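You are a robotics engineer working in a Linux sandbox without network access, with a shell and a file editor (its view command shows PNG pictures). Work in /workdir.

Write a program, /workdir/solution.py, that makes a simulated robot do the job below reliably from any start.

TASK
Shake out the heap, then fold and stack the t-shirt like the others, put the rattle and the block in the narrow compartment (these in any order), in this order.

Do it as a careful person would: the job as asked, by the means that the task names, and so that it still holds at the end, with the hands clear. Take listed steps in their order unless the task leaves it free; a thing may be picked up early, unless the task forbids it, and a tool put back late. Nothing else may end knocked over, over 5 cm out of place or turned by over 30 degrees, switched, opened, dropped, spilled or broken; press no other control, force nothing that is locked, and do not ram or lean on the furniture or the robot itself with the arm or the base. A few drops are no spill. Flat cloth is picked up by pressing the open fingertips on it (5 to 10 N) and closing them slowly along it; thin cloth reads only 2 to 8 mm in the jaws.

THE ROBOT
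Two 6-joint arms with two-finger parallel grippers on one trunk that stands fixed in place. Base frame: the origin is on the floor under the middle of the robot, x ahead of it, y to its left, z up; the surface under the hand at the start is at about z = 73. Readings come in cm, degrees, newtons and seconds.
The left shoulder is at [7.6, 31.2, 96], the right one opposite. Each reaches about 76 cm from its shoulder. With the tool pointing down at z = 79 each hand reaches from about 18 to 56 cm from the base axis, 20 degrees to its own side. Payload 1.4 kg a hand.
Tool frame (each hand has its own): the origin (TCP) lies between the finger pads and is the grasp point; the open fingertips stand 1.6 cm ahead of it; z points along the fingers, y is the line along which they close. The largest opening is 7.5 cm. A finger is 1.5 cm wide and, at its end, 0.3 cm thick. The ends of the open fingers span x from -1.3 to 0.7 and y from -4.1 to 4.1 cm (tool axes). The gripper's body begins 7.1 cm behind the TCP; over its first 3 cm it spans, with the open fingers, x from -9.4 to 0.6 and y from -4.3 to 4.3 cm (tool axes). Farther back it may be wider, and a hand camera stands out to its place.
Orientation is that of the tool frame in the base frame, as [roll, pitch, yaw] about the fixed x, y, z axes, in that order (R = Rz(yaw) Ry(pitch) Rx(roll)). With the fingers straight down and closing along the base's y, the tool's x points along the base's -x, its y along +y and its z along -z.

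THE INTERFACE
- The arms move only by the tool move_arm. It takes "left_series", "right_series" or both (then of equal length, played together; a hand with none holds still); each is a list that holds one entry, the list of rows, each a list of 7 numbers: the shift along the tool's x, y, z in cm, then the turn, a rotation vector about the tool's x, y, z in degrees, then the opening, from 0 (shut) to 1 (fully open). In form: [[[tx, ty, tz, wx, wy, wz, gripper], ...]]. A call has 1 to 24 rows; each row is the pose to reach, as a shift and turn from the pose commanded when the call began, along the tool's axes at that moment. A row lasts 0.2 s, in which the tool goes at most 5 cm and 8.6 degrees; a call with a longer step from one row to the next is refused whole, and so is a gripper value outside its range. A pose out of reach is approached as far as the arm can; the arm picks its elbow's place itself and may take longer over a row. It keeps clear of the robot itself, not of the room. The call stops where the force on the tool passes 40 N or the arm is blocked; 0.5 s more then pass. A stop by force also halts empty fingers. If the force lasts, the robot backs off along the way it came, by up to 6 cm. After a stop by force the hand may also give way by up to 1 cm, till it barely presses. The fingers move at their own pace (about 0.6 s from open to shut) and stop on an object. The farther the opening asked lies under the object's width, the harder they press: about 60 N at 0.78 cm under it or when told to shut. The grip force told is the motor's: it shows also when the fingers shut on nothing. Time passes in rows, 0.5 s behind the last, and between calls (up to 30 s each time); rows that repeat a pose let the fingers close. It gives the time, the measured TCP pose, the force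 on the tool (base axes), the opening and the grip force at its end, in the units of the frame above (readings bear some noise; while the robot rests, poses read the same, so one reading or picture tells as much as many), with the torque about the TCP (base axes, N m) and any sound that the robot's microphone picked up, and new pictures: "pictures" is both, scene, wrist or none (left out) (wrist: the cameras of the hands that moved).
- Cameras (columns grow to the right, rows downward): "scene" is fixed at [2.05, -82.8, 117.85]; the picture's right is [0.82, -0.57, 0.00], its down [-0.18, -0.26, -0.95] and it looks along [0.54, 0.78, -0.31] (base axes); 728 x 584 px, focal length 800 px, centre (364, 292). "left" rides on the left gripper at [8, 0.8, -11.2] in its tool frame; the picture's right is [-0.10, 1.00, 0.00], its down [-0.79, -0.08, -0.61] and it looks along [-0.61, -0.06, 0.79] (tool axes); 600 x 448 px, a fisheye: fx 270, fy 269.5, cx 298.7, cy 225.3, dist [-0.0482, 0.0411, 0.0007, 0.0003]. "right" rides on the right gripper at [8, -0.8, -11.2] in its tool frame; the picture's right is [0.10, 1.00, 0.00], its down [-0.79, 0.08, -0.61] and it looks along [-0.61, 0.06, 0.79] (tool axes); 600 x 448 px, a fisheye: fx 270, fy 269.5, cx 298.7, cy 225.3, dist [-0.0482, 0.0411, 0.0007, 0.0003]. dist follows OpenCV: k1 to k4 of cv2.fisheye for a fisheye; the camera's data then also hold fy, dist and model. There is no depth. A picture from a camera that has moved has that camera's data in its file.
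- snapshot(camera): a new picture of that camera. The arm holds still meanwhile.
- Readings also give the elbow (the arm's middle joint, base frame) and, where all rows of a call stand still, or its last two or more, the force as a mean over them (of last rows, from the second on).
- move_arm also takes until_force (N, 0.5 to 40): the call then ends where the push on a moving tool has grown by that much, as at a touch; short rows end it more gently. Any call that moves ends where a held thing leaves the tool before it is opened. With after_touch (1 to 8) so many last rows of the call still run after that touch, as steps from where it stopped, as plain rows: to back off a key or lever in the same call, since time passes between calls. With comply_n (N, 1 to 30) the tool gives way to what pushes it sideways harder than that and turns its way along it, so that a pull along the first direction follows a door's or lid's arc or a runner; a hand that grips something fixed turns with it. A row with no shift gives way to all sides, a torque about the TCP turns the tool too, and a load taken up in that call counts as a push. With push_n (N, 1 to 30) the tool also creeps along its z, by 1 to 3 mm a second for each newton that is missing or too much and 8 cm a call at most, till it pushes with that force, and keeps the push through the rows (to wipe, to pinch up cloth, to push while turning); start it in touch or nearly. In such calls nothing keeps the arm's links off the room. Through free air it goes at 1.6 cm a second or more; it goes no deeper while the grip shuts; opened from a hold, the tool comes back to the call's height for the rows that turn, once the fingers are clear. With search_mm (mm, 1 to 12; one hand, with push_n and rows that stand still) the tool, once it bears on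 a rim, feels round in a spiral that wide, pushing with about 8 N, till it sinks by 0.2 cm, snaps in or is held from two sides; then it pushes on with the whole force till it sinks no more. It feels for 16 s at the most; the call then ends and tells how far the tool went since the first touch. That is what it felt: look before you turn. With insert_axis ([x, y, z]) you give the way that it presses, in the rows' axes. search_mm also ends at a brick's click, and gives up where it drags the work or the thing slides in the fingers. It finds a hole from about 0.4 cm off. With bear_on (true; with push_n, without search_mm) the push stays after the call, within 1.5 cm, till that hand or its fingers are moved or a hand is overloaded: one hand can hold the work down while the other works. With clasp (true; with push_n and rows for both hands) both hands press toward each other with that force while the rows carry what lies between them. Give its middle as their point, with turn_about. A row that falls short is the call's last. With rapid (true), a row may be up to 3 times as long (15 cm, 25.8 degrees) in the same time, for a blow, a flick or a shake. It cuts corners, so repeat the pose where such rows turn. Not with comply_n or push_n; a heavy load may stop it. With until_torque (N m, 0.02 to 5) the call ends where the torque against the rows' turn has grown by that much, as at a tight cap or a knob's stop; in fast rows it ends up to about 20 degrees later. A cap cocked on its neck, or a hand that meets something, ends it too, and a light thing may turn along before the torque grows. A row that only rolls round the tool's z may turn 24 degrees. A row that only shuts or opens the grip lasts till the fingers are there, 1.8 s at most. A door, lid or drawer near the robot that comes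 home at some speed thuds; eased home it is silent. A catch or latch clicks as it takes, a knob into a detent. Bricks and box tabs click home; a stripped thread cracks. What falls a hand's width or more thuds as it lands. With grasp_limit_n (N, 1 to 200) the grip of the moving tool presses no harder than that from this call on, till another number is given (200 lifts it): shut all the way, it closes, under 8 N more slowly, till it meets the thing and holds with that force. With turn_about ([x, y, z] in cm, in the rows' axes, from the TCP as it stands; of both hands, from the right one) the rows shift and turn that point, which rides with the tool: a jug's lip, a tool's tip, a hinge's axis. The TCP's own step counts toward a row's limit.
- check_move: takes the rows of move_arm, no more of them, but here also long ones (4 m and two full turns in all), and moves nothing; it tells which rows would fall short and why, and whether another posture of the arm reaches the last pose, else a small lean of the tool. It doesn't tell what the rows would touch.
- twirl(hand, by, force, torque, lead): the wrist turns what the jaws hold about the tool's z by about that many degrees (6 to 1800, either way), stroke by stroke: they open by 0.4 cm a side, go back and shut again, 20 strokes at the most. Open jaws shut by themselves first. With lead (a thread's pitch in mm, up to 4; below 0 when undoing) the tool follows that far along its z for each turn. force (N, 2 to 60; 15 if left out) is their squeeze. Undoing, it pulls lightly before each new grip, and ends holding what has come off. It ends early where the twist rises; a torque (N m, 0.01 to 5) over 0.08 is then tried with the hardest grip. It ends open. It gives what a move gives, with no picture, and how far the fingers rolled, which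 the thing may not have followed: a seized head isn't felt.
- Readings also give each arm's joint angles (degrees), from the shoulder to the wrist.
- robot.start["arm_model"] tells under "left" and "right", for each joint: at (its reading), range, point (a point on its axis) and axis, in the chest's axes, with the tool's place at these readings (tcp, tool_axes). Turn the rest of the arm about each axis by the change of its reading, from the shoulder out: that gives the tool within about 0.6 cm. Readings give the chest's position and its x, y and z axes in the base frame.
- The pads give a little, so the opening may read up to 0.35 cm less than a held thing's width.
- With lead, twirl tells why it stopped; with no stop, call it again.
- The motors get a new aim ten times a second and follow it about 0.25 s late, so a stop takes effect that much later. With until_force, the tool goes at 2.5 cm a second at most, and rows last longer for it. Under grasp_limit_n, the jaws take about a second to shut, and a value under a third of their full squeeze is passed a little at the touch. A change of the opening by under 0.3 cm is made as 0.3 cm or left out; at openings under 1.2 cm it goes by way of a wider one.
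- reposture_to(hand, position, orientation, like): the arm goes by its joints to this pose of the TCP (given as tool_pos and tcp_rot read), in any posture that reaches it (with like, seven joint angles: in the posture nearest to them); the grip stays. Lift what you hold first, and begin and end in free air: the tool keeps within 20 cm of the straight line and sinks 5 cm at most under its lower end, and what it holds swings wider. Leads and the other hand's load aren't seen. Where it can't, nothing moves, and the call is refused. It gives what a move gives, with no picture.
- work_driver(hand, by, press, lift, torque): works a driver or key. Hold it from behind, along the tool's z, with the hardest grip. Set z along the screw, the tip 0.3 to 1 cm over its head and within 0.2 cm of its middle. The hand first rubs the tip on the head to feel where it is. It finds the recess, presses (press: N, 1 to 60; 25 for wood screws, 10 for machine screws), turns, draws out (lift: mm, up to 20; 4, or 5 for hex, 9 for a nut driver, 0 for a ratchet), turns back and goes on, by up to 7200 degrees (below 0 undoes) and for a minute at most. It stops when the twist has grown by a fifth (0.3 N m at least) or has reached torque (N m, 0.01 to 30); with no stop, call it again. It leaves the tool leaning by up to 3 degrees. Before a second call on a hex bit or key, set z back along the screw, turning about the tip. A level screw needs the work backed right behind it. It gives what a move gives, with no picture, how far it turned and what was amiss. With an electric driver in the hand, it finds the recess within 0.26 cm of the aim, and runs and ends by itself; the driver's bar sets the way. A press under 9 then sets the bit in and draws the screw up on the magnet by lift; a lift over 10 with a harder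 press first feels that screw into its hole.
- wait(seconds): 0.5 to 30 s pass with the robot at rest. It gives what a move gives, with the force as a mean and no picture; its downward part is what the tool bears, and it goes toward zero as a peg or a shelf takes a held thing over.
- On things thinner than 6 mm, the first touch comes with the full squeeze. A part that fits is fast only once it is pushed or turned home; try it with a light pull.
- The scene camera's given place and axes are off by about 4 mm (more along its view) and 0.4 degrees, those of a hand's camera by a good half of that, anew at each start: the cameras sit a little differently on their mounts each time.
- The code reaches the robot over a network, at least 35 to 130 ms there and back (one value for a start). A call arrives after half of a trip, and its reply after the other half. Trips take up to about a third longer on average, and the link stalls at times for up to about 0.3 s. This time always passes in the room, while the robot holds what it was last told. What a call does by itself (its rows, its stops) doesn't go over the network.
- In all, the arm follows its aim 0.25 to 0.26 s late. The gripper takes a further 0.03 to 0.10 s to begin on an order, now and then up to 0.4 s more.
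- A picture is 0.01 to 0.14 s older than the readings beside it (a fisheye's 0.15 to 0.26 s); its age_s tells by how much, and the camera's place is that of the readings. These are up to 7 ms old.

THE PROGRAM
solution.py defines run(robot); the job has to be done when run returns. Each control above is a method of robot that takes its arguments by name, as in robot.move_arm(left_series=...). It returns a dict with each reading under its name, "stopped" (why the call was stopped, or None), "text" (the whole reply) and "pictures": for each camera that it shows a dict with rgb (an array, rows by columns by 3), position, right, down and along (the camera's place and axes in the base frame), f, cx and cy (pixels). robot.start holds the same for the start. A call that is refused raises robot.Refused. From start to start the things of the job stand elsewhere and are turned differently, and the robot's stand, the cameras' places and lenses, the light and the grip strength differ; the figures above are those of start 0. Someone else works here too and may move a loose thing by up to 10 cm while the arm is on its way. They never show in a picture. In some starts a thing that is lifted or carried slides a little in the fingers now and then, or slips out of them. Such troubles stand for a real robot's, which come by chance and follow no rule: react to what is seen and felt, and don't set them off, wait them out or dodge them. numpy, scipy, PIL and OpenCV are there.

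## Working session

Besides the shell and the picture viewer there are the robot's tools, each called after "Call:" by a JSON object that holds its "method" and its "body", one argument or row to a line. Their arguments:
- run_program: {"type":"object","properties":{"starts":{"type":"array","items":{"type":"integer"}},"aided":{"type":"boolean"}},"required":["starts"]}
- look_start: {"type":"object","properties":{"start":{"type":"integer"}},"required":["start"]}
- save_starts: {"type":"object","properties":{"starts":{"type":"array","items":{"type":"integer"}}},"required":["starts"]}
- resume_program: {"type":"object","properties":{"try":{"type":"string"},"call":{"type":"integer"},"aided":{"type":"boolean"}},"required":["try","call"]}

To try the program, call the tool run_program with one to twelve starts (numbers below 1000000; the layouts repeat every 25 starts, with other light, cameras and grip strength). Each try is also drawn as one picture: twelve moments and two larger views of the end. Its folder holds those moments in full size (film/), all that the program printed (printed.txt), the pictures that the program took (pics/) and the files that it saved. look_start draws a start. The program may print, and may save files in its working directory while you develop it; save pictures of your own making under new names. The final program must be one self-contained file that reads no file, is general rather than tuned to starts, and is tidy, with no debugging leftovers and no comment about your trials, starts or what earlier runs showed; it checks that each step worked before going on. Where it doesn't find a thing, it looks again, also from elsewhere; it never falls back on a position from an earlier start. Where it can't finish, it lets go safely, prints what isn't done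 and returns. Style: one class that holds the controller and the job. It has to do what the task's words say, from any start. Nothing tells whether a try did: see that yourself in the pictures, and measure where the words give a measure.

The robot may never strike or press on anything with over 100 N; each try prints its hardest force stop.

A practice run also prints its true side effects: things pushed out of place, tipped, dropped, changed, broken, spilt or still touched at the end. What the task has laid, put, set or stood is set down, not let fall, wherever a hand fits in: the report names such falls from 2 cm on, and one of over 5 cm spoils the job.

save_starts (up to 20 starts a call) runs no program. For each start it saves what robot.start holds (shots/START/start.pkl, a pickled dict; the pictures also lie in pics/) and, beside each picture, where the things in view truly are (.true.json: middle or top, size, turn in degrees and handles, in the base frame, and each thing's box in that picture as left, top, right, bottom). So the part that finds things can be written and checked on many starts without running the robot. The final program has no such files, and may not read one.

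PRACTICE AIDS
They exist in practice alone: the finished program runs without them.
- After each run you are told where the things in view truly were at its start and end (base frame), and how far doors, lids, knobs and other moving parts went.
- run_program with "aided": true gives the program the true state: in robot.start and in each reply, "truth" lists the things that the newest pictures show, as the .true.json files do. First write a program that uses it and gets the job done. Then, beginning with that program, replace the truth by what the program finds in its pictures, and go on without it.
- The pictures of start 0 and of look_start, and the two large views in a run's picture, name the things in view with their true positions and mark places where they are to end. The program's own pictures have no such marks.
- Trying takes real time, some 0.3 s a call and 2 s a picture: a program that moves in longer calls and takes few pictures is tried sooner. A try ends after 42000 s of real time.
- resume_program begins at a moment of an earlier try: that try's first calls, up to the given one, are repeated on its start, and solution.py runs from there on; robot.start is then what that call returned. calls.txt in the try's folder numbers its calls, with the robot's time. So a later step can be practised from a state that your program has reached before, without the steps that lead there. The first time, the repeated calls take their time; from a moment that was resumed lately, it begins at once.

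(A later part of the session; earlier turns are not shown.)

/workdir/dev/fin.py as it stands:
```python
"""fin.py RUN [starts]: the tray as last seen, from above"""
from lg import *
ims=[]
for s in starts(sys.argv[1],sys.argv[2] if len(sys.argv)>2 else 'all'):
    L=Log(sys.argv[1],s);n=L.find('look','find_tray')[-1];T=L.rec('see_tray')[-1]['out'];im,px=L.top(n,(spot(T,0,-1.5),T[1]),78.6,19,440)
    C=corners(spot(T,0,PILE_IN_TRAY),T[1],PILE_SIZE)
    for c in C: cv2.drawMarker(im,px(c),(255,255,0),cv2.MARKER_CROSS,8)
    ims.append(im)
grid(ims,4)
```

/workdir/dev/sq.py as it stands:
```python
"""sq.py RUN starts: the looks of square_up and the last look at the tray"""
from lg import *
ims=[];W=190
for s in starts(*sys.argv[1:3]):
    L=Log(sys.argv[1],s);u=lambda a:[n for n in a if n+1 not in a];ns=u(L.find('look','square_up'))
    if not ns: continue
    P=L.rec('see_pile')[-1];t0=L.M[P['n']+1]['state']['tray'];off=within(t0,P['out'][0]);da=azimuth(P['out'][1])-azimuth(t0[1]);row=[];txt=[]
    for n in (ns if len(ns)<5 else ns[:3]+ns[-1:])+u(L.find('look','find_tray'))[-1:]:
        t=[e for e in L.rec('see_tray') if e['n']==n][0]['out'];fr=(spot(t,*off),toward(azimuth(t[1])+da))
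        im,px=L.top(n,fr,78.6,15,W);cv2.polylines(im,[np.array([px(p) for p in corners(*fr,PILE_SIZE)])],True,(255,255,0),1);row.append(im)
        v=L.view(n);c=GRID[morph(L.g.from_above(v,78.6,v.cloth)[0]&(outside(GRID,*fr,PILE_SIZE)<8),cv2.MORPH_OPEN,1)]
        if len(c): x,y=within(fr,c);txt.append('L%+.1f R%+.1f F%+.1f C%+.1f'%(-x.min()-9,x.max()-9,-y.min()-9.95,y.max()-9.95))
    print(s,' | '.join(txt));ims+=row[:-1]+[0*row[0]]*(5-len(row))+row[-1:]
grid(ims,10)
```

Call:
{"method": "run_program", "body": {
  "starts": [129,130,132,135,136,137,139,140,142,143,148,149],
  "aided": true
}}

```text
start 129: the program ran to its end; ended at 430 s after 214 calls; force stops 0; side effects: none; picture: runs/032_start129/film.png
truly, at the start (base frame, cm): green baby t-shirt middle [35.3, -29.7, 75.3], its own corners (two of the hem, then the upper outer ends) [[26.6, -27.1, 73.2], [29.8, -35.7, 74.5], [35.8, -40.1, 74.1], [37.2, -19.2, 73.1]], the middle of its top edge [43.0, -38.0, 74.5], 24% lying open; rattle middle [70.5, -25.7, 74.6], turned -153.0 degrees; narrow compartment top [28.4, -63.4, 73.6], turned -127.0 degrees; block middle [71.0, 4.5, 74.9], turned -92.0 degrees; folded baby t-shirt middle [14.0, -53.0, 76.6], turned -126.0 degrees; folded baby t-shirt middle [15.0, -52.7, 74.6], turned -128.0 degrees; wooden gift tray middle [18.1, -55.6, 74.3], turned -127.0 degrees
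truly, at the end (base frame, cm): green baby t-shirt middle [13.3, -56.9, 79.1], its own corners (two of the hem, then the upper outer ends) [[19.5, -57.7, 79.2], [16.9, -58.3, 78.6], [19.6, -57.7, 79.5], [13.4, -54.0, 78.6]], the middle of its top edge [23.4, -58.2, 77.9], 28% lying open; rattle middle [31.4, -63.8, 75.2], turned 76.0 degrees; narrow compartment top [31.5, -60.7, 73.6], turned -105.0 degrees; block middle [33.5, -53.8, 75.5], turned 167.0 degrees; folded baby t-shirt middle [14.2, -55.9, 76.6], turned -101.0 degrees; folded baby t-shirt middle [14.8, -56.0, 74.6], turned -106.0 degrees; wooden gift tray middle [19.1, -57.4, 74.3], turned -105.0 degrees
truly, parts that move: light switch rocker turns from -7 (shut) to 7 (open) degrees: -7 at the start, -7 to -7 on the way, -7 at the end
fold: a move was stopped: stopped in row 5 (right hand): the held thing left the tool; the commanded pose is now the measured one

start 130: the program ran to its end; ended at 407 s after 230 calls; force stops 0; side effects: none; picture: runs/032_start130/film.png
truly, at the start (base frame, cm): green baby t-shirt middle [48.0, -10.4, 75.3], its own corners (two of the hem, then the upper outer ends) [[39.3, -12.9, 73.2], [46.6, -18.3, 74.5], [54.1, -18.8, 74.1], [43.9, -0.5, 73.1]], the middle of its top edge [58.9, -13.1, 74.5], 24% lying open; rattle middle [55.7, 19.2, 74.6], turned -28.0 degrees; narrow compartment top [65.6, -50.8, 73.6], turned -101.0 degrees; block middle [40.2, 23.2, 74.9], turned 59.0 degrees; folded baby t-shirt middle [48.1, -47.8, 76.6], turned -100.0 degrees; folded baby t-shirt middle [48.6, -47.4, 74.6], turned -102.0 degrees; wooden gift tray middle [53.0, -48.3, 74.3], turned -101.0 degrees
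truly, at the end (base frame, cm): green baby t-shirt middle [46.9, -45.4, 79.2], its own corners (two of the hem, then the upper outer ends) [[54.1, -46.6, 79.8], [53.3, -51.2, 78.3], [52.3, -40.6, 79.6], [44.4, -43.9, 78.9]], the middle of its top edge [55.7, -48.1, 78.7], 25% lying open; rattle middle [64.6, -53.2, 75.2], turned 79.0 degrees; narrow compartment top [64.8, -49.6, 73.6], turned -101.0 degrees; block middle [65.8, -42.6, 75.5], turned 4.0 degrees
truly, parts that move: light switch rocker turns from -7 (shut) to 7 (open) degrees: -7 at the start, -7 to -7 on the way, -7 at the end

start 132: the program ran to its end; ended at 395 s after 206 calls; force stops 0; side effects: none; picture: runs/032_start132/film.png
truly, at the start (base frame, cm): green baby t-shirt middle [41.3, -3.2, 75.3], its own corners (two of the hem, then the upper outer ends) [[32.3, -4.2, 73.2], [38.6, -10.8, 74.5], [45.9, -12.5, 74.1], [38.9, 7.3, 73.1]], the middle of its top edge [51.6, -7.6, 74.4], 24% lying open; rattle middle [31.7, 32.6, 74.6], turned 120.0 degrees; narrow compartment top [61.7, -35.4, 73.6], turned -92.0 degrees; block middle [43.2, 16.3, 74.9], turned -137.0 degrees; folded baby t-shirt middle [44.0, -35.3, 76.6], turned -91.0 degrees; folded baby t-shirt middle [44.6, -34.7, 74.6], turned -93.0 degrees; wooden gift tray middle [48.9, -35.0, 74.3], turned -92.0 degrees
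truly, at the end (base frame, cm): green baby t-shirt middle [43.2, -34.8, 78.9], its own corners (two of the hem, then the upper outer ends) [[51.1, -33.3, 78.8], [45.9, -35.9, 79.0], [49.9, -31.8, 79.0], [48.1, -38.2, 78.6]], the middle of its top edge [53.0, -35.5, 77.8], 28% lying open; rattle middle [60.5, -38.9, 75.2], turned -94.0 degrees; narrow compartment top [61.1, -35.1, 73.6], turned -94.0 degrees; block middle [61.1, -29.1, 75.5], turned -169.0 degrees; folded baby t-shirt middle [43.3, -34.3, 76.6], turned -93.0 degrees
truly, parts that move: light switch rocker turns from -7 (shut) to 7 (open) degrees: -7 at the start, -7 to -7 on the way, -7 at the end

start 135: the program ran to its end; ended at 430 s after 221 calls; force stops 0; side effects: none; picture: runs/032_start135/film.png
truly, at the start (base frame, cm): green baby t-shirt middle [42.3, -37.8, 75.3], its own corners (two of the hem, then the upper outer ends) [[34.8, -32.6, 73.2], [35.3, -41.8, 74.5], [39.6, -47.9, 74.1], [47.4, -28.3, 73.1]], the middle of its top edge [47.1, -48.0, 74.5], 24% lying open; rattle middle [62.8, -11.0, 74.6], turned -171.0 degrees; narrow compartment top [31.6, -71.7, 73.6], turned -131.0 degrees; block middle [44.6, -7.8, 74.9], turned 160.0 degrees; folded baby t-shirt middle [18.0, -60.4, 76.6], turned -130.0 degrees; folded baby t-shirt middle [18.9, -60.3, 74.6], turned -132.0 degrees; wooden gift tray middle [21.9, -63.3, 74.3], turned -131.0 degrees
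truly, at the end (base frame, cm): green baby t-shirt middle [17.8, -59.3, 79.4], its own corners (two of the hem, then the upper outer ends) [[25.4, -64.1, 78.6], [20.8, -62.0, 80.3], [23.4, -62.2, 80.1], [23.2, -58.8, 79.2]], the middle of its top edge [23.8, -66.5, 78.9], 26% lying open; rattle middle [29.8, -73.3, 75.2], turned 50.0 degrees; narrow compartment top [32.0, -71.4, 73.6], turned -131.0 degrees; block middle [35.8, -65.9, 75.5], turned 50.0 degrees; folded baby t-shirt middle [18.4, -59.9, 76.6], turned -130.0 degrees; folded baby t-shirt middle [19.3, -59.8, 74.6], turned -133.0 degrees
truly, parts that move: light switch rocker turns from -7 (shut) to 7 (open) degrees: -7 at the start, -7 to -7 on the way, -7 at the end

start 136: the program ran to its end; ended at 475 s after 243 calls; force stops 0; side effects: none; picture: runs/032_start136/film.png
truly, at the start (base frame, cm): green baby t-shirt middle [39.4, 13.1, 75.3], its own corners (two of the hem, then the upper outer ends) [[31.3, 9.0, 73.2], [39.6, 5.1, 74.5], [47.0, 6.0, 74.1], [33.4, 22.1, 73.1]], the middle of its top edge [50.6, 12.6, 74.5], 24% lying open; rattle middle [31.0, 39.5, 74.6], turned -40.0 degrees; narrow compartment top [58.3, -25.9, 73.6], turned -84.0 degrees; block middle [54.8, 29.7, 74.9], turned 136.0 degrees; folded baby t-shirt middle [40.7, -28.1, 76.6], turned -83.0 degrees; folded baby t-shirt middle [41.2, -27.2, 74.6], turned -86.0 degrees; wooden gift tray middle [45.5, -27.2, 74.3], turned -84.0 degrees
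truly, at the end (base frame, cm): green baby t-shirt middle [39.8, -28.6, 78.9], its own corners (two of the hem, then the upper outer ends) [[46.9, -25.0, 79.0], [45.5, -31.8, 78.5], [46.6, -24.7, 79.6], [45.2, -30.4, 78.6]], the middle of its top edge [49.8, -29.2, 77.8], 28% lying open; rattle middle [58.1, -29.2, 75.2], turned -82.0 degrees; narrow compartment top [58.2, -25.4, 73.6], turned -83.0 degrees; block middle [57.1, -19.1, 75.5], turned 112.0 degrees; folded baby t-shirt middle [40.5, -27.5, 76.6], turned -80.0 degrees
truly, parts that move: light switch rocker turns from -7 (shut) to 7 (open) degrees: -7 at the start, -7 to -7 on the way, -7 at the end

start 137: the program ran to its end; ended at 412 s after 220 calls; force stops 0; side effects: none; picture: runs/032_start137/film.png
truly, at the start (base frame, cm): green baby t-shirt middle [47.9, 0.0, 75.3], its own corners (two of the hem, then the upper outer ends) [[39.1, -2.3, 73.2], [46.2, -7.9, 74.5], [53.7, -8.7, 74.1], [44.1, 10.0, 73.1]], the middle of its top edge [58.7, -3.1, 74.5], 24% lying open; rattle middle [51.4, 37.2, 74.6], turned -173.0 degrees; narrow compartment top [65.9, -32.3, 73.6], turned -84.0 degrees; block middle [38.1, 42.5, 74.9], turned -71.0 degrees; folded baby t-shirt middle [48.3, -34.6, 76.6], turned -83.0 degrees; folded baby t-shirt middle [48.8, -33.7, 74.6], turned -85.0 degrees; wooden gift tray middle [53.1, -33.7, 74.3], turned -84.0 degrees
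truly, at the end (base frame, cm): green baby t-shirt middle [47.4, -34.2, 79.0], its own corners (two of the hem, then the upper outer ends) [[55.2, -32.2, 78.7], [50.4, -35.1, 78.7], [51.8, -29.8, 79.3], [48.2, -31.6, 78.6]], the middle of its top edge [57.8, -34.0, 77.6], 27% lying open; rattle middle [66.2, -35.4, 75.2], turned 97.0 degrees; narrow compartment top [65.2, -31.1, 73.6], turned -83.0 degrees; block middle [64.8, -25.0, 75.5], turned -172.0 degrees
truly, parts that move: light switch rocker turns from -7 (shut) to 7 (open) degrees: -7 at the start, -7 to -7 on the way, -7 at the end

start 139: the program ran to its end; ended at 413 s after 230 calls; force stops 0; side effects: none; picture: runs/032_start139/film.png
truly, at the start (base frame, cm): green baby t-shirt middle [35.7, -5.0, 75.3], its own corners (two of the hem, then the upper outer ends) [[27.2, -8.3, 73.2], [35.0, -13.0, 74.5], [42.5, -12.9, 74.1], [30.7, 4.5, 73.1]], the middle of its top edge [46.8, -6.8, 74.5], 24% lying open; rattle middle [34.6, 18.8, 74.6], turned -57.0 degrees; narrow compartment top [57.2, -48.5, 73.6], turned -110.0 degrees; block middle [28.5, 33.4, 74.9], turned -99.0 degrees; folded baby t-shirt middle [40.4, -42.6, 76.6], turned -109.0 degrees; folded baby t-shirt middle [40.7, -42.4, 74.6], turned -112.0 degrees
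truly, at the end (base frame, cm): green baby t-shirt middle [39.0, -42.4, 79.2], its own corners (two of the hem, then the upper outer ends) [[44.5, -45.6, 78.6], [44.8, -43.6, 78.9], [43.3, -38.0, 79.9], [44.2, -39.5, 78.6]], the middle of its top edge [47.7, -46.3, 77.8], 26% lying open; rattle middle [55.3, -52.7, 75.2], turned 69.0 degrees; narrow compartment top [56.7, -48.5, 73.6], turned -111.0 degrees; block middle [58.9, -43.0, 75.5], turned 100.0 degrees; folded baby t-shirt middle [40.0, -42.6, 76.6], turned -110.0 degrees; light switch rocker middle [68.5, 42.0, 114.3], turned to -7.0 degrees (shut -7.0, open 7.0)
truly, parts that move: light switch rocker turns from -7 (shut) to 7 (open) degrees: -7 at the start, -7 to -7 on the way, -7 at the end

start 140: the program ran to its end; ended at 427 s after 207 calls; force stops 0; side effects: none; picture: runs/032_start140/film.png
truly, at the start (base frame, cm): green baby t-shirt middle [34.4, -34.4, 75.3], its own corners (two of the hem, then the upper outer ends) [[25.5, -32.8, 73.2], [29.6, -40.9, 74.5], [36.1, -44.7, 74.1], [35.2, -23.7, 73.1]], the middle of its top edge [43.0, -41.7, 74.5], 24% lying open; rattle middle [63.1, -6.2, 74.6], turned -94.0 degrees; narrow compartment top [21.4, -71.4, 73.6], turned -111.0 degrees; block middle [51.4, 4.5, 74.9], turned -53.0 degrees; folded baby t-shirt middle [4.7, -65.3, 76.6], turned -110.0 degrees; folded baby t-shirt middle [5.5, -64.7, 74.6], turned -113.0 degrees; wooden gift tray middle [9.4, -66.7, 74.3], turned -111.0 degrees
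truly, at the end (base frame, cm): green baby t-shirt middle [4.3, -66.9, 79.0], its own corners (two of the hem, then the upper outer ends) [[12.6, -67.9, 78.6], [9.8, -73.2, 79.0], [9.3, -67.0, 79.6], [5.0, -66.4, 79.0]], the middle of its top edge [13.0, -69.0, 78.1], 28% lying open; rattle middle [21.2, -74.9, 75.2], turned 70.0 degrees; narrow compartment top [21.9, -72.7, 73.6], turned -110.0 degrees; block middle [23.7, -66.8, 75.5], turned -109.0 degrees; folded baby t-shirt middle [5.1, -66.5, 76.6], turned -108.0 degrees; folded baby t-shirt middle [5.9, -66.2, 74.6], turned -112.0 degrees; wooden gift tray middle [9.9, -68.2, 74.3], turned -110.0 degrees
truly, parts that move: light switch rocker turns from -7 (shut) to 7 (open) degrees: -7 at the start, -7 to -7 on the way, -7 at the end

start 142: the program ran to its end; ended at 429 s after 229 calls; force stops 0; side effects: none; picture: runs/032_start142/film.png
truly, at the start (base frame, cm): green baby t-shirt middle [48.4, 0.1, 75.3], its own corners (two of the hem, then the upper outer ends) [[39.3, 0.2, 73.2], [44.9, -7.1, 74.5], [51.9, -9.7, 74.1], [47.3, 10.8, 73.1]], the middle of its top edge [58.1, -5.5, 74.5], 24% lying open; rattle middle [36.8, 30.0, 74.6], turned 152.0 degrees; narrow compartment top [66.0, -41.6, 73.6], turned -105.0 degrees; block middle [41.2, 45.6, 74.9], turned 61.0 degrees; folded baby t-shirt middle [48.8, -37.3, 76.6], turned -104.0 degrees; folded baby t-shirt middle [49.2, -37.0, 74.6], turned -107.0 degrees; wooden gift tray middle [53.6, -38.2, 74.3], turned -105.0 degrees
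truly, at the end (base frame, cm): green baby t-shirt middle [47.9, -37.0, 79.1], its own corners (two of the hem, then the upper outer ends) [[54.1, -36.8, 79.7], [53.0, -39.2, 79.4], [51.2, -34.1, 80.7], [46.8, -33.6, 79.1]], the middle of its top edge [56.8, -40.1, 78.5], 26% lying open; rattle middle [64.9, -45.5, 75.2], turned 76.0 degrees; narrow compartment top [65.6, -41.3, 73.6], turned -104.0 degrees; block middle [67.4, -35.4, 75.5], turned -76.0 degrees; folded baby t-shirt middle [48.3, -37.3, 76.6], turned -103.0 degrees; folded baby t-shirt middle [48.7, -37.0, 74.6], turned -106.0 degrees; wooden gift tray middle [53.1, -38.1, 74.3], turned -104.0 degrees
truly, parts that move: light switch rocker turns from -7 (shut) to 7 (open) degrees: -7 at the start, -7 to -7 on the way, -7 at the end
spread: the shirt did not fall open

start 143: the program ran to its end; ended at 423 s after 220 calls; force stops 0; side effects: none; picture: runs/032_start143/film.png
truly, at the start (base frame, cm): green baby t-shirt middle [47.2, 10.0, 75.3], its own corners (two of the hem, then the upper outer ends) [[38.1, 11.0, 73.2], [42.8, 3.2, 74.5], [49.6, -0.1, 74.1], [47.1, 20.8, 73.1]], the middle of its top edge [56.2, 3.4, 74.5], 24% lying open; rattle middle [49.8, 37.0, 74.6], turned 31.0 degrees; narrow compartment top [71.1, -21.1, 73.6], turned -93.0 degrees; block middle [31.7, 39.4, 74.9], turned 151.0 degrees; folded baby t-shirt middle [53.3, -20.6, 76.6], turned -92.0 degrees; folded baby t-shirt middle [53.9, -20.1, 74.6], turned -94.0 degrees; wooden gift tray middle [58.2, -20.5, 74.3], turned -93.0 degrees
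truly, at the end (base frame, cm): green baby t-shirt middle [51.0, -21.6, 79.1], its own corners (two of the hem, then the upper outer ends) [[58.2, -20.3, 79.5], [57.7, -25.3, 78.3], [55.7, -17.4, 80.7], [52.6, -22.7, 78.1]], the middle of its top edge [60.4, -21.7, 78.4], 27% lying open; rattle middle [69.6, -25.8, 75.2], turned -90.0 degrees; narrow compartment top [70.1, -21.7, 73.6], turned -91.0 degrees; block middle [69.4, -15.7, 75.5], turned 0.0 degrees; folded baby t-shirt middle [52.4, -22.0, 76.6], turned -89.0 degrees; folded baby t-shirt middle [53.0, -21.4, 74.6], turned -92.0 degrees; wooden gift tray middle [57.2, -21.6, 74.3], turned -91.0 degrees
truly, parts that move: light switch rocker turns from -7 (shut) to 7 (open) degrees: -7 at the start, -7 to -7 on the way, -7 at the end

start 148: the program ran to its end; ended at 396 s after 207 calls; force stops 0; side effects: none; picture: runs/032_start148/film.png
truly, at the start (base frame, cm): green baby t-shirt middle [47.5, 10.5, 75.3], its own corners (two of the hem, then the upper outer ends) [[39.7, 5.8, 73.2], [48.2, 2.5, 74.5], [55.6, 3.9, 74.1], [41.0, 19.1, 73.1]], the middle of its top edge [58.8, 10.7, 74.5], 24% lying open; rattle middle [48.3, 32.0, 74.6], turned 156.0 degrees; narrow compartment top [65.2, -33.3, 73.6], turned -106.0 degrees; block middle [33.2, 46.7, 74.9], turned -21.0 degrees; folded baby t-shirt middle [48.1, -28.8, 76.6], turned -105.0 degrees; folded baby t-shirt middle [48.5, -28.5, 74.6], turned -107.0 degrees; wooden gift tray middle [52.9, -29.8, 74.3], turned -106.0 degrees
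truly, at the end (base frame, cm): green baby t-shirt middle [46.8, -28.7, 79.0], its own corners (two of the hem, then the upper outer ends) [[55.7, -29.5, 78.3], [49.3, -30.7, 78.6], [52.9, -27.7, 79.4], [49.1, -33.0, 78.6]], the middle of its top edge [56.5, -31.4, 78.0], 29% lying open; rattle middle [64.3, -36.8, 75.2], turned -104.0 degrees; narrow compartment top [64.5, -32.7, 73.6], turned -104.0 degrees; block middle [65.6, -26.1, 75.5], turned 135.0 degrees; folded baby t-shirt middle [46.8, -28.7, 76.6], turned -103.0 degrees; folded baby t-shirt middle [47.6, -28.4, 74.6], turned -105.0 degrees; wooden gift tray middle [52.0, -29.6, 74.3], turned -104.0 degrees
truly, parts that move: light switch rocker turns from -7 (shut) to 7 (open) degrees: -7 at the start, -7 to -7 on the way, -7 at the end

start 149: the program ran to its end; ended at 374 s after 200 calls; force stops 0; side effects: none; picture: runs/032_start149/film.png
truly, at the start (base frame, cm): green baby t-shirt middle [36.6, 13.4, 75.3], its own corners (two of the hem, then the upper outer ends) [[27.5, 12.6, 73.2], [33.7, 5.8, 74.5], [40.9, 3.9, 74.1], [34.4, 23.9, 73.1]], the middle of its top edge [46.8, 8.6, 74.5], 24% lying open; rattle middle [57.2, 55.4, 74.6], turned 93.0 degrees; narrow compartment top [53.1, -25.8, 73.6], turned -110.0 degrees; block middle [26.5, 52.6, 74.9], turned 27.0 degrees; folded baby t-shirt middle [36.3, -20.0, 76.6], turned -109.0 degrees; folded baby t-shirt middle [36.6, -19.7, 74.6], turned -112.0 degrees; wooden gift tray middle [41.0, -21.3, 74.3], turned -110.0 degrees
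truly, at the end (base frame, cm): green baby t-shirt middle [35.7, -20.4, 79.0], its own corners (two of the hem, then the upper outer ends) [[42.8, -21.4, 78.6], [38.6, -20.6, 78.3], [41.7, -19.9, 79.5], [40.1, -24.3, 78.2]], the middle of its top edge [45.5, -24.5, 77.6], 30% lying open; rattle middle [51.2, -30.3, 75.2], turned 70.0 degrees; narrow compartment top [53.1, -26.4, 73.6], turned -111.0 degrees; block middle [54.7, -20.8, 75.5], turned -80.0 degrees; folded baby t-shirt middle [36.4, -20.6, 76.6], turned -109.0 degrees; folded baby t-shirt middle [36.7, -20.3, 74.6], turned -112.0 degrees; wooden gift tray middle [41.1, -21.9, 74.3], turned -111.0 degrees
truly, parts that move: light switch rocker turns from -7 (shut) to 7 (open) degrees: -7 at the start, -7 to -7 on the way, -7 at the end
```

```bash
cd /workdir/dev; python t40.py 032; python t41.py 032 | tail -2; python fv.py 032 all; python - <<'EOF'
import cv2,numpy as np
im=cv2.imread('/tmp/v.png');W=170
im=np.hstack([im[:,W:6*W],im[:,8*W:]]);h=len(im)//2
cv2.imwrite('/tmp/v.png',im)
EOF
```

```text
032:135 LR turn   0.4 len 38.8 w [17.  16.5 15.8 14.8 13.5] flap [6.1 6.3] moved [-0.  -0.1] bundle 18.4 stack 18.7
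032:140 LL turn  -3.9 len 38.8 w [16.7 16.2 16.3 16.4 16.7] flap [5.3 2.2] moved [-0.3  0.2] bundle 18.3 stack 19.8
032:129 RLL turn   0.1 len 38.8 w [17.8 17.3 17.2 16.5 14.6] flap [6.8 6. ] moved [-0.   0.3] bundle 18.0 stack 19.3
032:148 R  turn   0.5 len 38.8 w [17.  16.6 15.7 15.5 15. ] flap [3.8 6.7] moved [-0.  -0.1] bundle 17.6 stack 18.9
032:149 R  turn  -0.7 len 38.8 w [17.5 16.5 15.5 14.5 14.3] flap [3.4 6.5] moved [-0.4  0.6] bundle 17.5 stack 18.5
032:142 RL turn   1.2 len 38.8 w [16.6 16.1 16.2 15.7 14.1] flap [4.4 6.1] moved [-0.3  0.4] bundle 17.2 stack 17.5
032:132 R  turn   0.7 len 38.8 w [16.3 16.  15.6 15.3 14.3] flap [6.  6.1] moved [-1.4 -0.6] bundle 16.8 stack 18.3
032:143 L  turn  -2.5 len 38.8 w [15.9 15.5 16.  16.2 15.6] flap [5.5 2.7] moved [ 0.5 -0.5] bundle 16.7 stack 17.7
032:137 R  turn  -1.4 len 38.8 w [16.  15.4 15.5 15.6 13.7] flap [5.9 4.7] moved [-1.5  0.1] bundle 16.6 stack 17.6
032:139 LR turn   1.5 len 38.8 w [16.7 15.8 15.  13.8 12.8] flap [5.9 5.5] moved [-0.1 -0. ] bundle 16.5 stack 16.6
032:136 R  turn  -0.9 len 38.8 w [16.1 15.5 15.3 15.6 15.3] flap [3.6 5.5] moved [ 0.2 -0.6] bundle 16.5 stack 19.6
032:130 L  turn  -1.3 len 38.8 w [15.3 15.2 15.1 15.1 15.1] flap [3.9 3.7] moved [0.4 0.3] bundle 16.5 stack 17.0
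[ -0.7  -1.3  -0.2  -0.6  -1.1 -21.3  27.2  21.1  26.6  -8.1   8.3  -8.    7.5 -12.   10.2]
[0.3 0.3 0.4 0.4 0.4 0.4 0.3 1.3 0.4 0.7 0.6 0.6 0.4 2.2 2.3]
```

View /tmp/v.png

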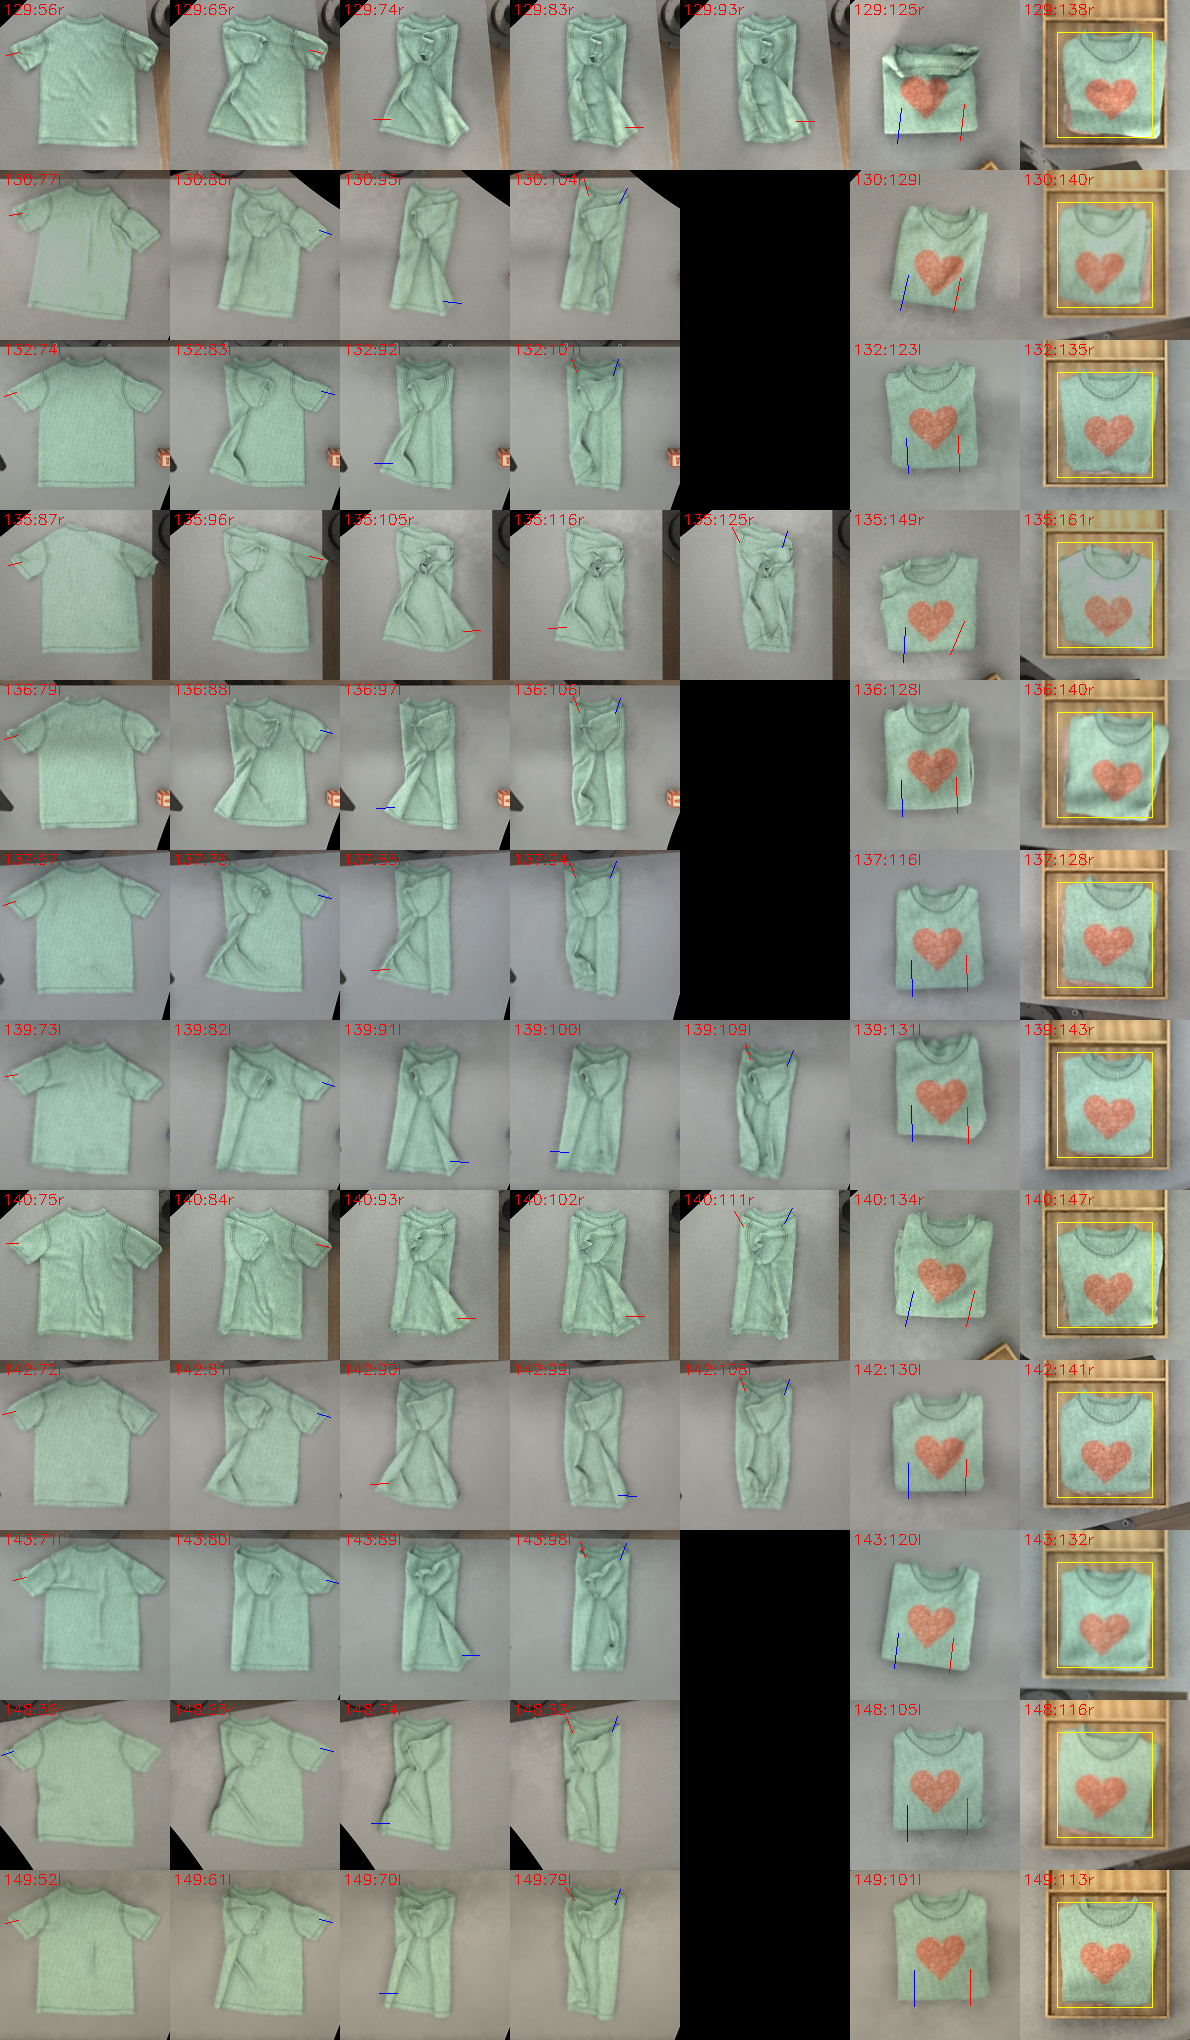

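```bash
cd /workdir/dev; python sq.py 032 all | cut -c1-200; python fin.py 032 all
```

```text
129 L-0.8 R+2.4 F+0.3 C+0.7 | L+0.1 R+1.0 F+0.2 C+0.6 | L+0.2 R+0.8 F+0.5 C+0.6
130 L-0.0 R-0.8 F-0.5 C+0.1 | L+0.0 R-0.8 F-1.1 C+0.5
132 L-0.5 R+0.8 F-0.7 C+0.6 | L-0.4 R+0.9 F-0.6 C+0.5
135 L+0.0 R+0.9 F+0.2 C-0.5 | L+0.0 R+0.8 F-0.1 C-0.2
136 L-0.7 R+2.5 F+0.5 C+0.5 | L-0.6 R+1.9 F+0.6 C+0.4 | L-0.6 R+1.6 F+0.5 C+0.4 | L-0.5 R+1.4 F+0.4 C+0.5 | L-0.7 R+1.4 F+0.3 C+0.4
137 L-0.9 R+0.7 F-0.0 C+1.5 | L-0.9 R+0.6 F+0.1 C+0.6 | L-0.8 R+0.6 F-0.3 C+0.6
139 L-0.7 R-0.6 F-0.3 C+0.0 | L-0.7 R-0.6 F-0.2 C+0.1
140 L+0.4 R+1.7 F-0.3 C-0.5 | L+0.9 R+0.8 F-0.0 C-0.6 | L+1.3 R+1.5 F+0.2 C-0.5
142 L+0.1 R-0.4 F-1.1 C+0.4 | L+0.1 R-0.4 F-1.2 C+0.7
143 L+0.2 R-0.2 F+0.7 C-0.7 | L+0.0 R-0.1 F+0.5 C-0.3
148 L-0.0 R+1.1 F-0.0 C+1.4 | L+0.0 R+1.1 F+0.3 C+0.1 | L+0.0 R+1.1 F+0.1 C+0.5
149 L+0.3 R+0.4 F-0.0 C+0.7 | L+0.3 R+0.5 F+0.2 C+0.8
```

View /tmp/v.png

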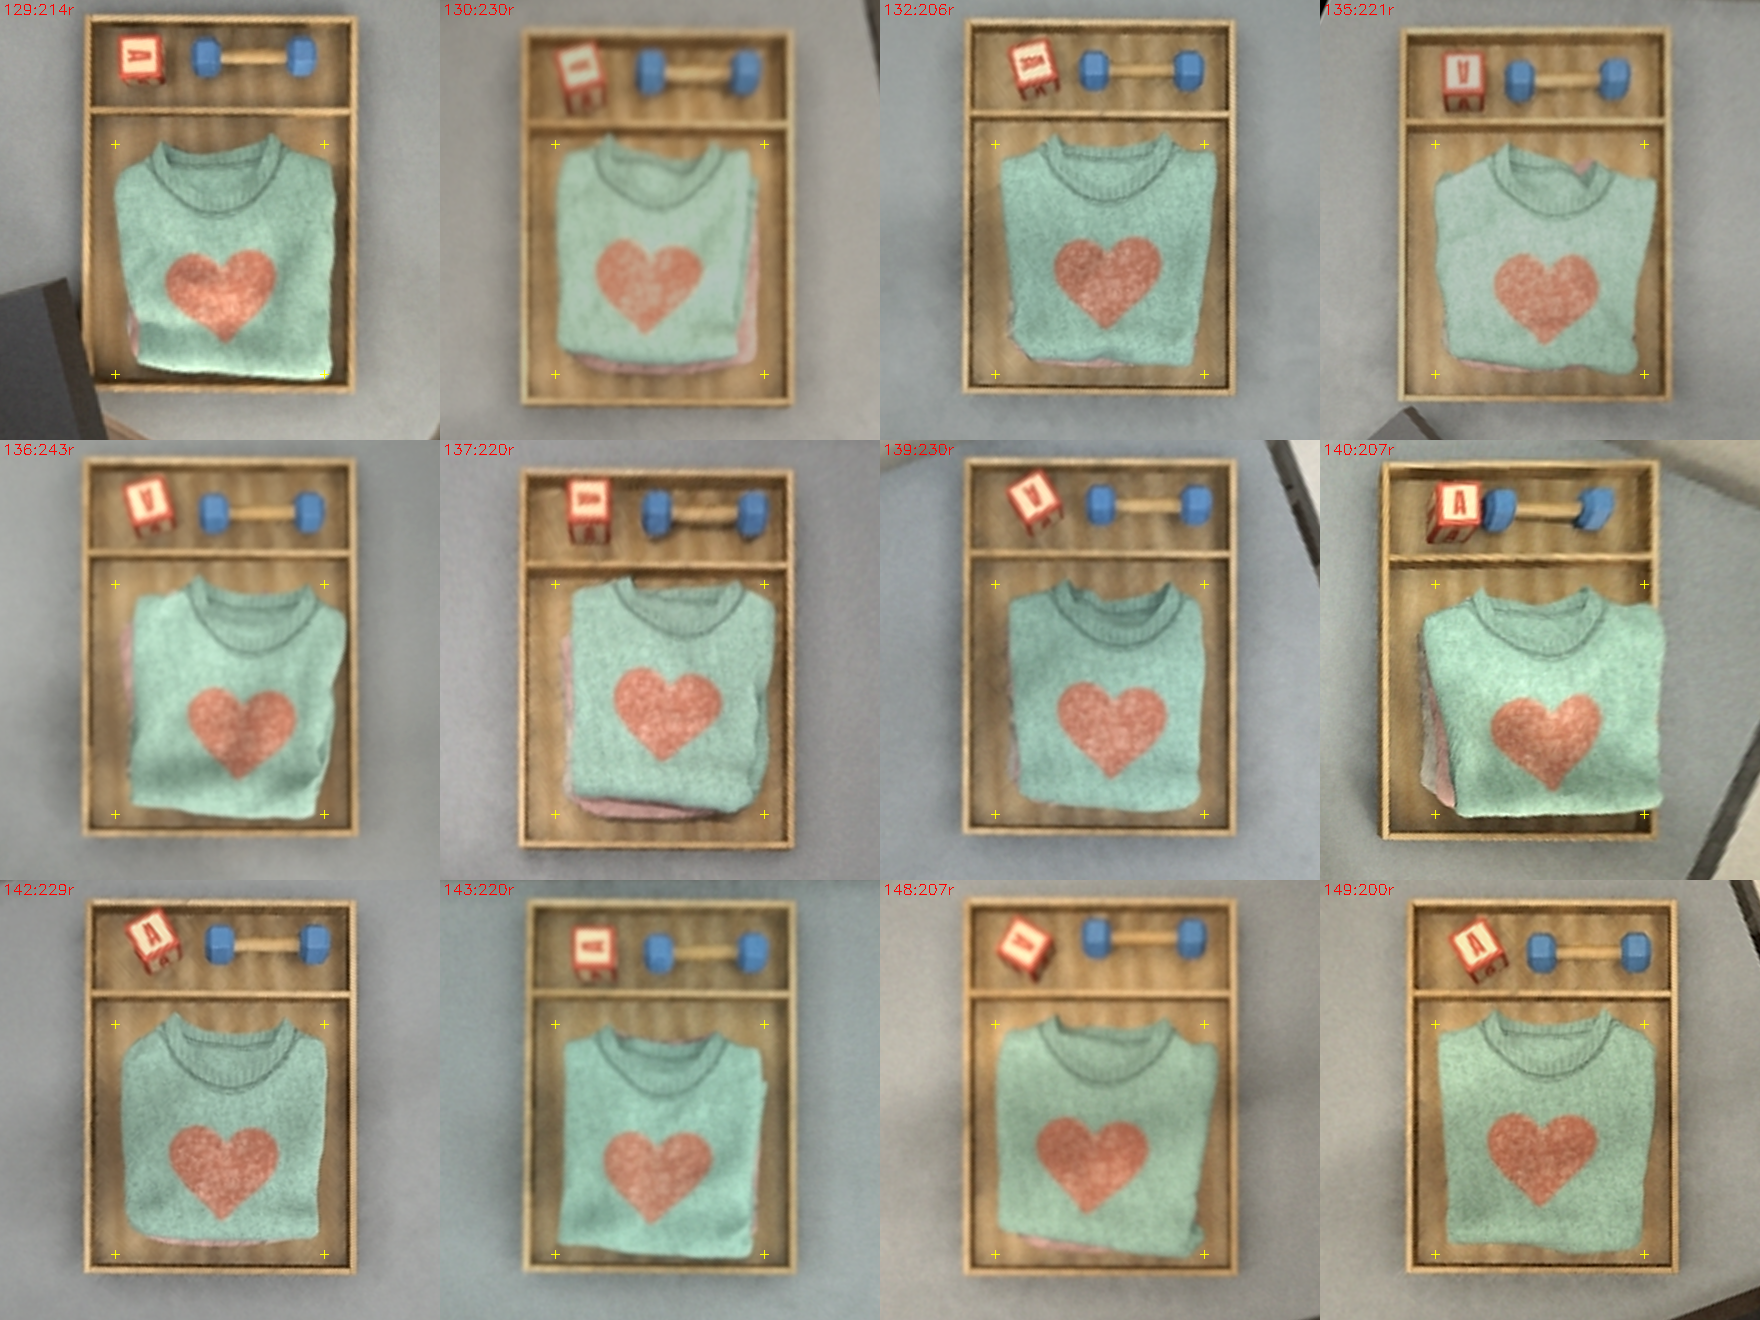

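```bash
cd /workdir/dev; cat t37.py; python t37.py 032:142 032:129 032:130 032:132 032:135 032:136 032:137 032:139 032:140 032:143 032:148 032:149 | cut -c1-200
```

```text
"""t37.py run:start ...: heap looks with pinches, and the first lay"""
from lg import *
rows=[];W=330
for a in sys.argv[1:]:
    r,s=a.split(':');L=Log(r,s);sh=L.rec('plan_shirt')[0]['out'];row=[];ws=[]
    for n,e in L.M.items():
        st=e['stage']
        if 'pick_heap' in st and st[-1]=='look' and L.M[n+1]['stage'][-1]!='look':
            G=[x for x in L.rec('heap_grips') if x['n']>=n][0]['out'];g=L.at(n)
            im,px=L.top(n,(at((G['left'][0]+G['right'][0])/2,0),g.table[1]),74,19,W);row.append(im)
            for h in HANDS: cv2.circle(im,px(G[h][0]),3,(0,0,0),-1)
        if 'pick_heap' in st and st[-2:]==['pinch','jaws']:
            for h,c in zip(HANDS,((0,0,255),(255,0,0))):
                if h in L.hands(n):
                    g=L.at(n);t,R=g.pose(h,g.joints(h,True));cv2.line(im,px(t-2*R[:,1]),px(t+2*R[:,1]),c,1);ws.append(f'{h[0]}{g.width(h)}')
    n=L.find('look','smooth')[0];im,px=L.top(n,(spot(sh,0,15),sh[1]),73.5,27,W);cv2.line(im,px(spot(sh,0,-3)),px(spot(sh,0,30)),(0,0,0),1);cv2.putText(im,' '.join(ws),(3,W-6),0,.5,(0,0,0),1)
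    rows.append(row[-2:]+[0*im]*(2-len(row))+[im])
sheet([sum(rows[i:i+2],[]) for i in range(0,len(rows),2)]) if len(rows)>3 else sheet(rows)
```

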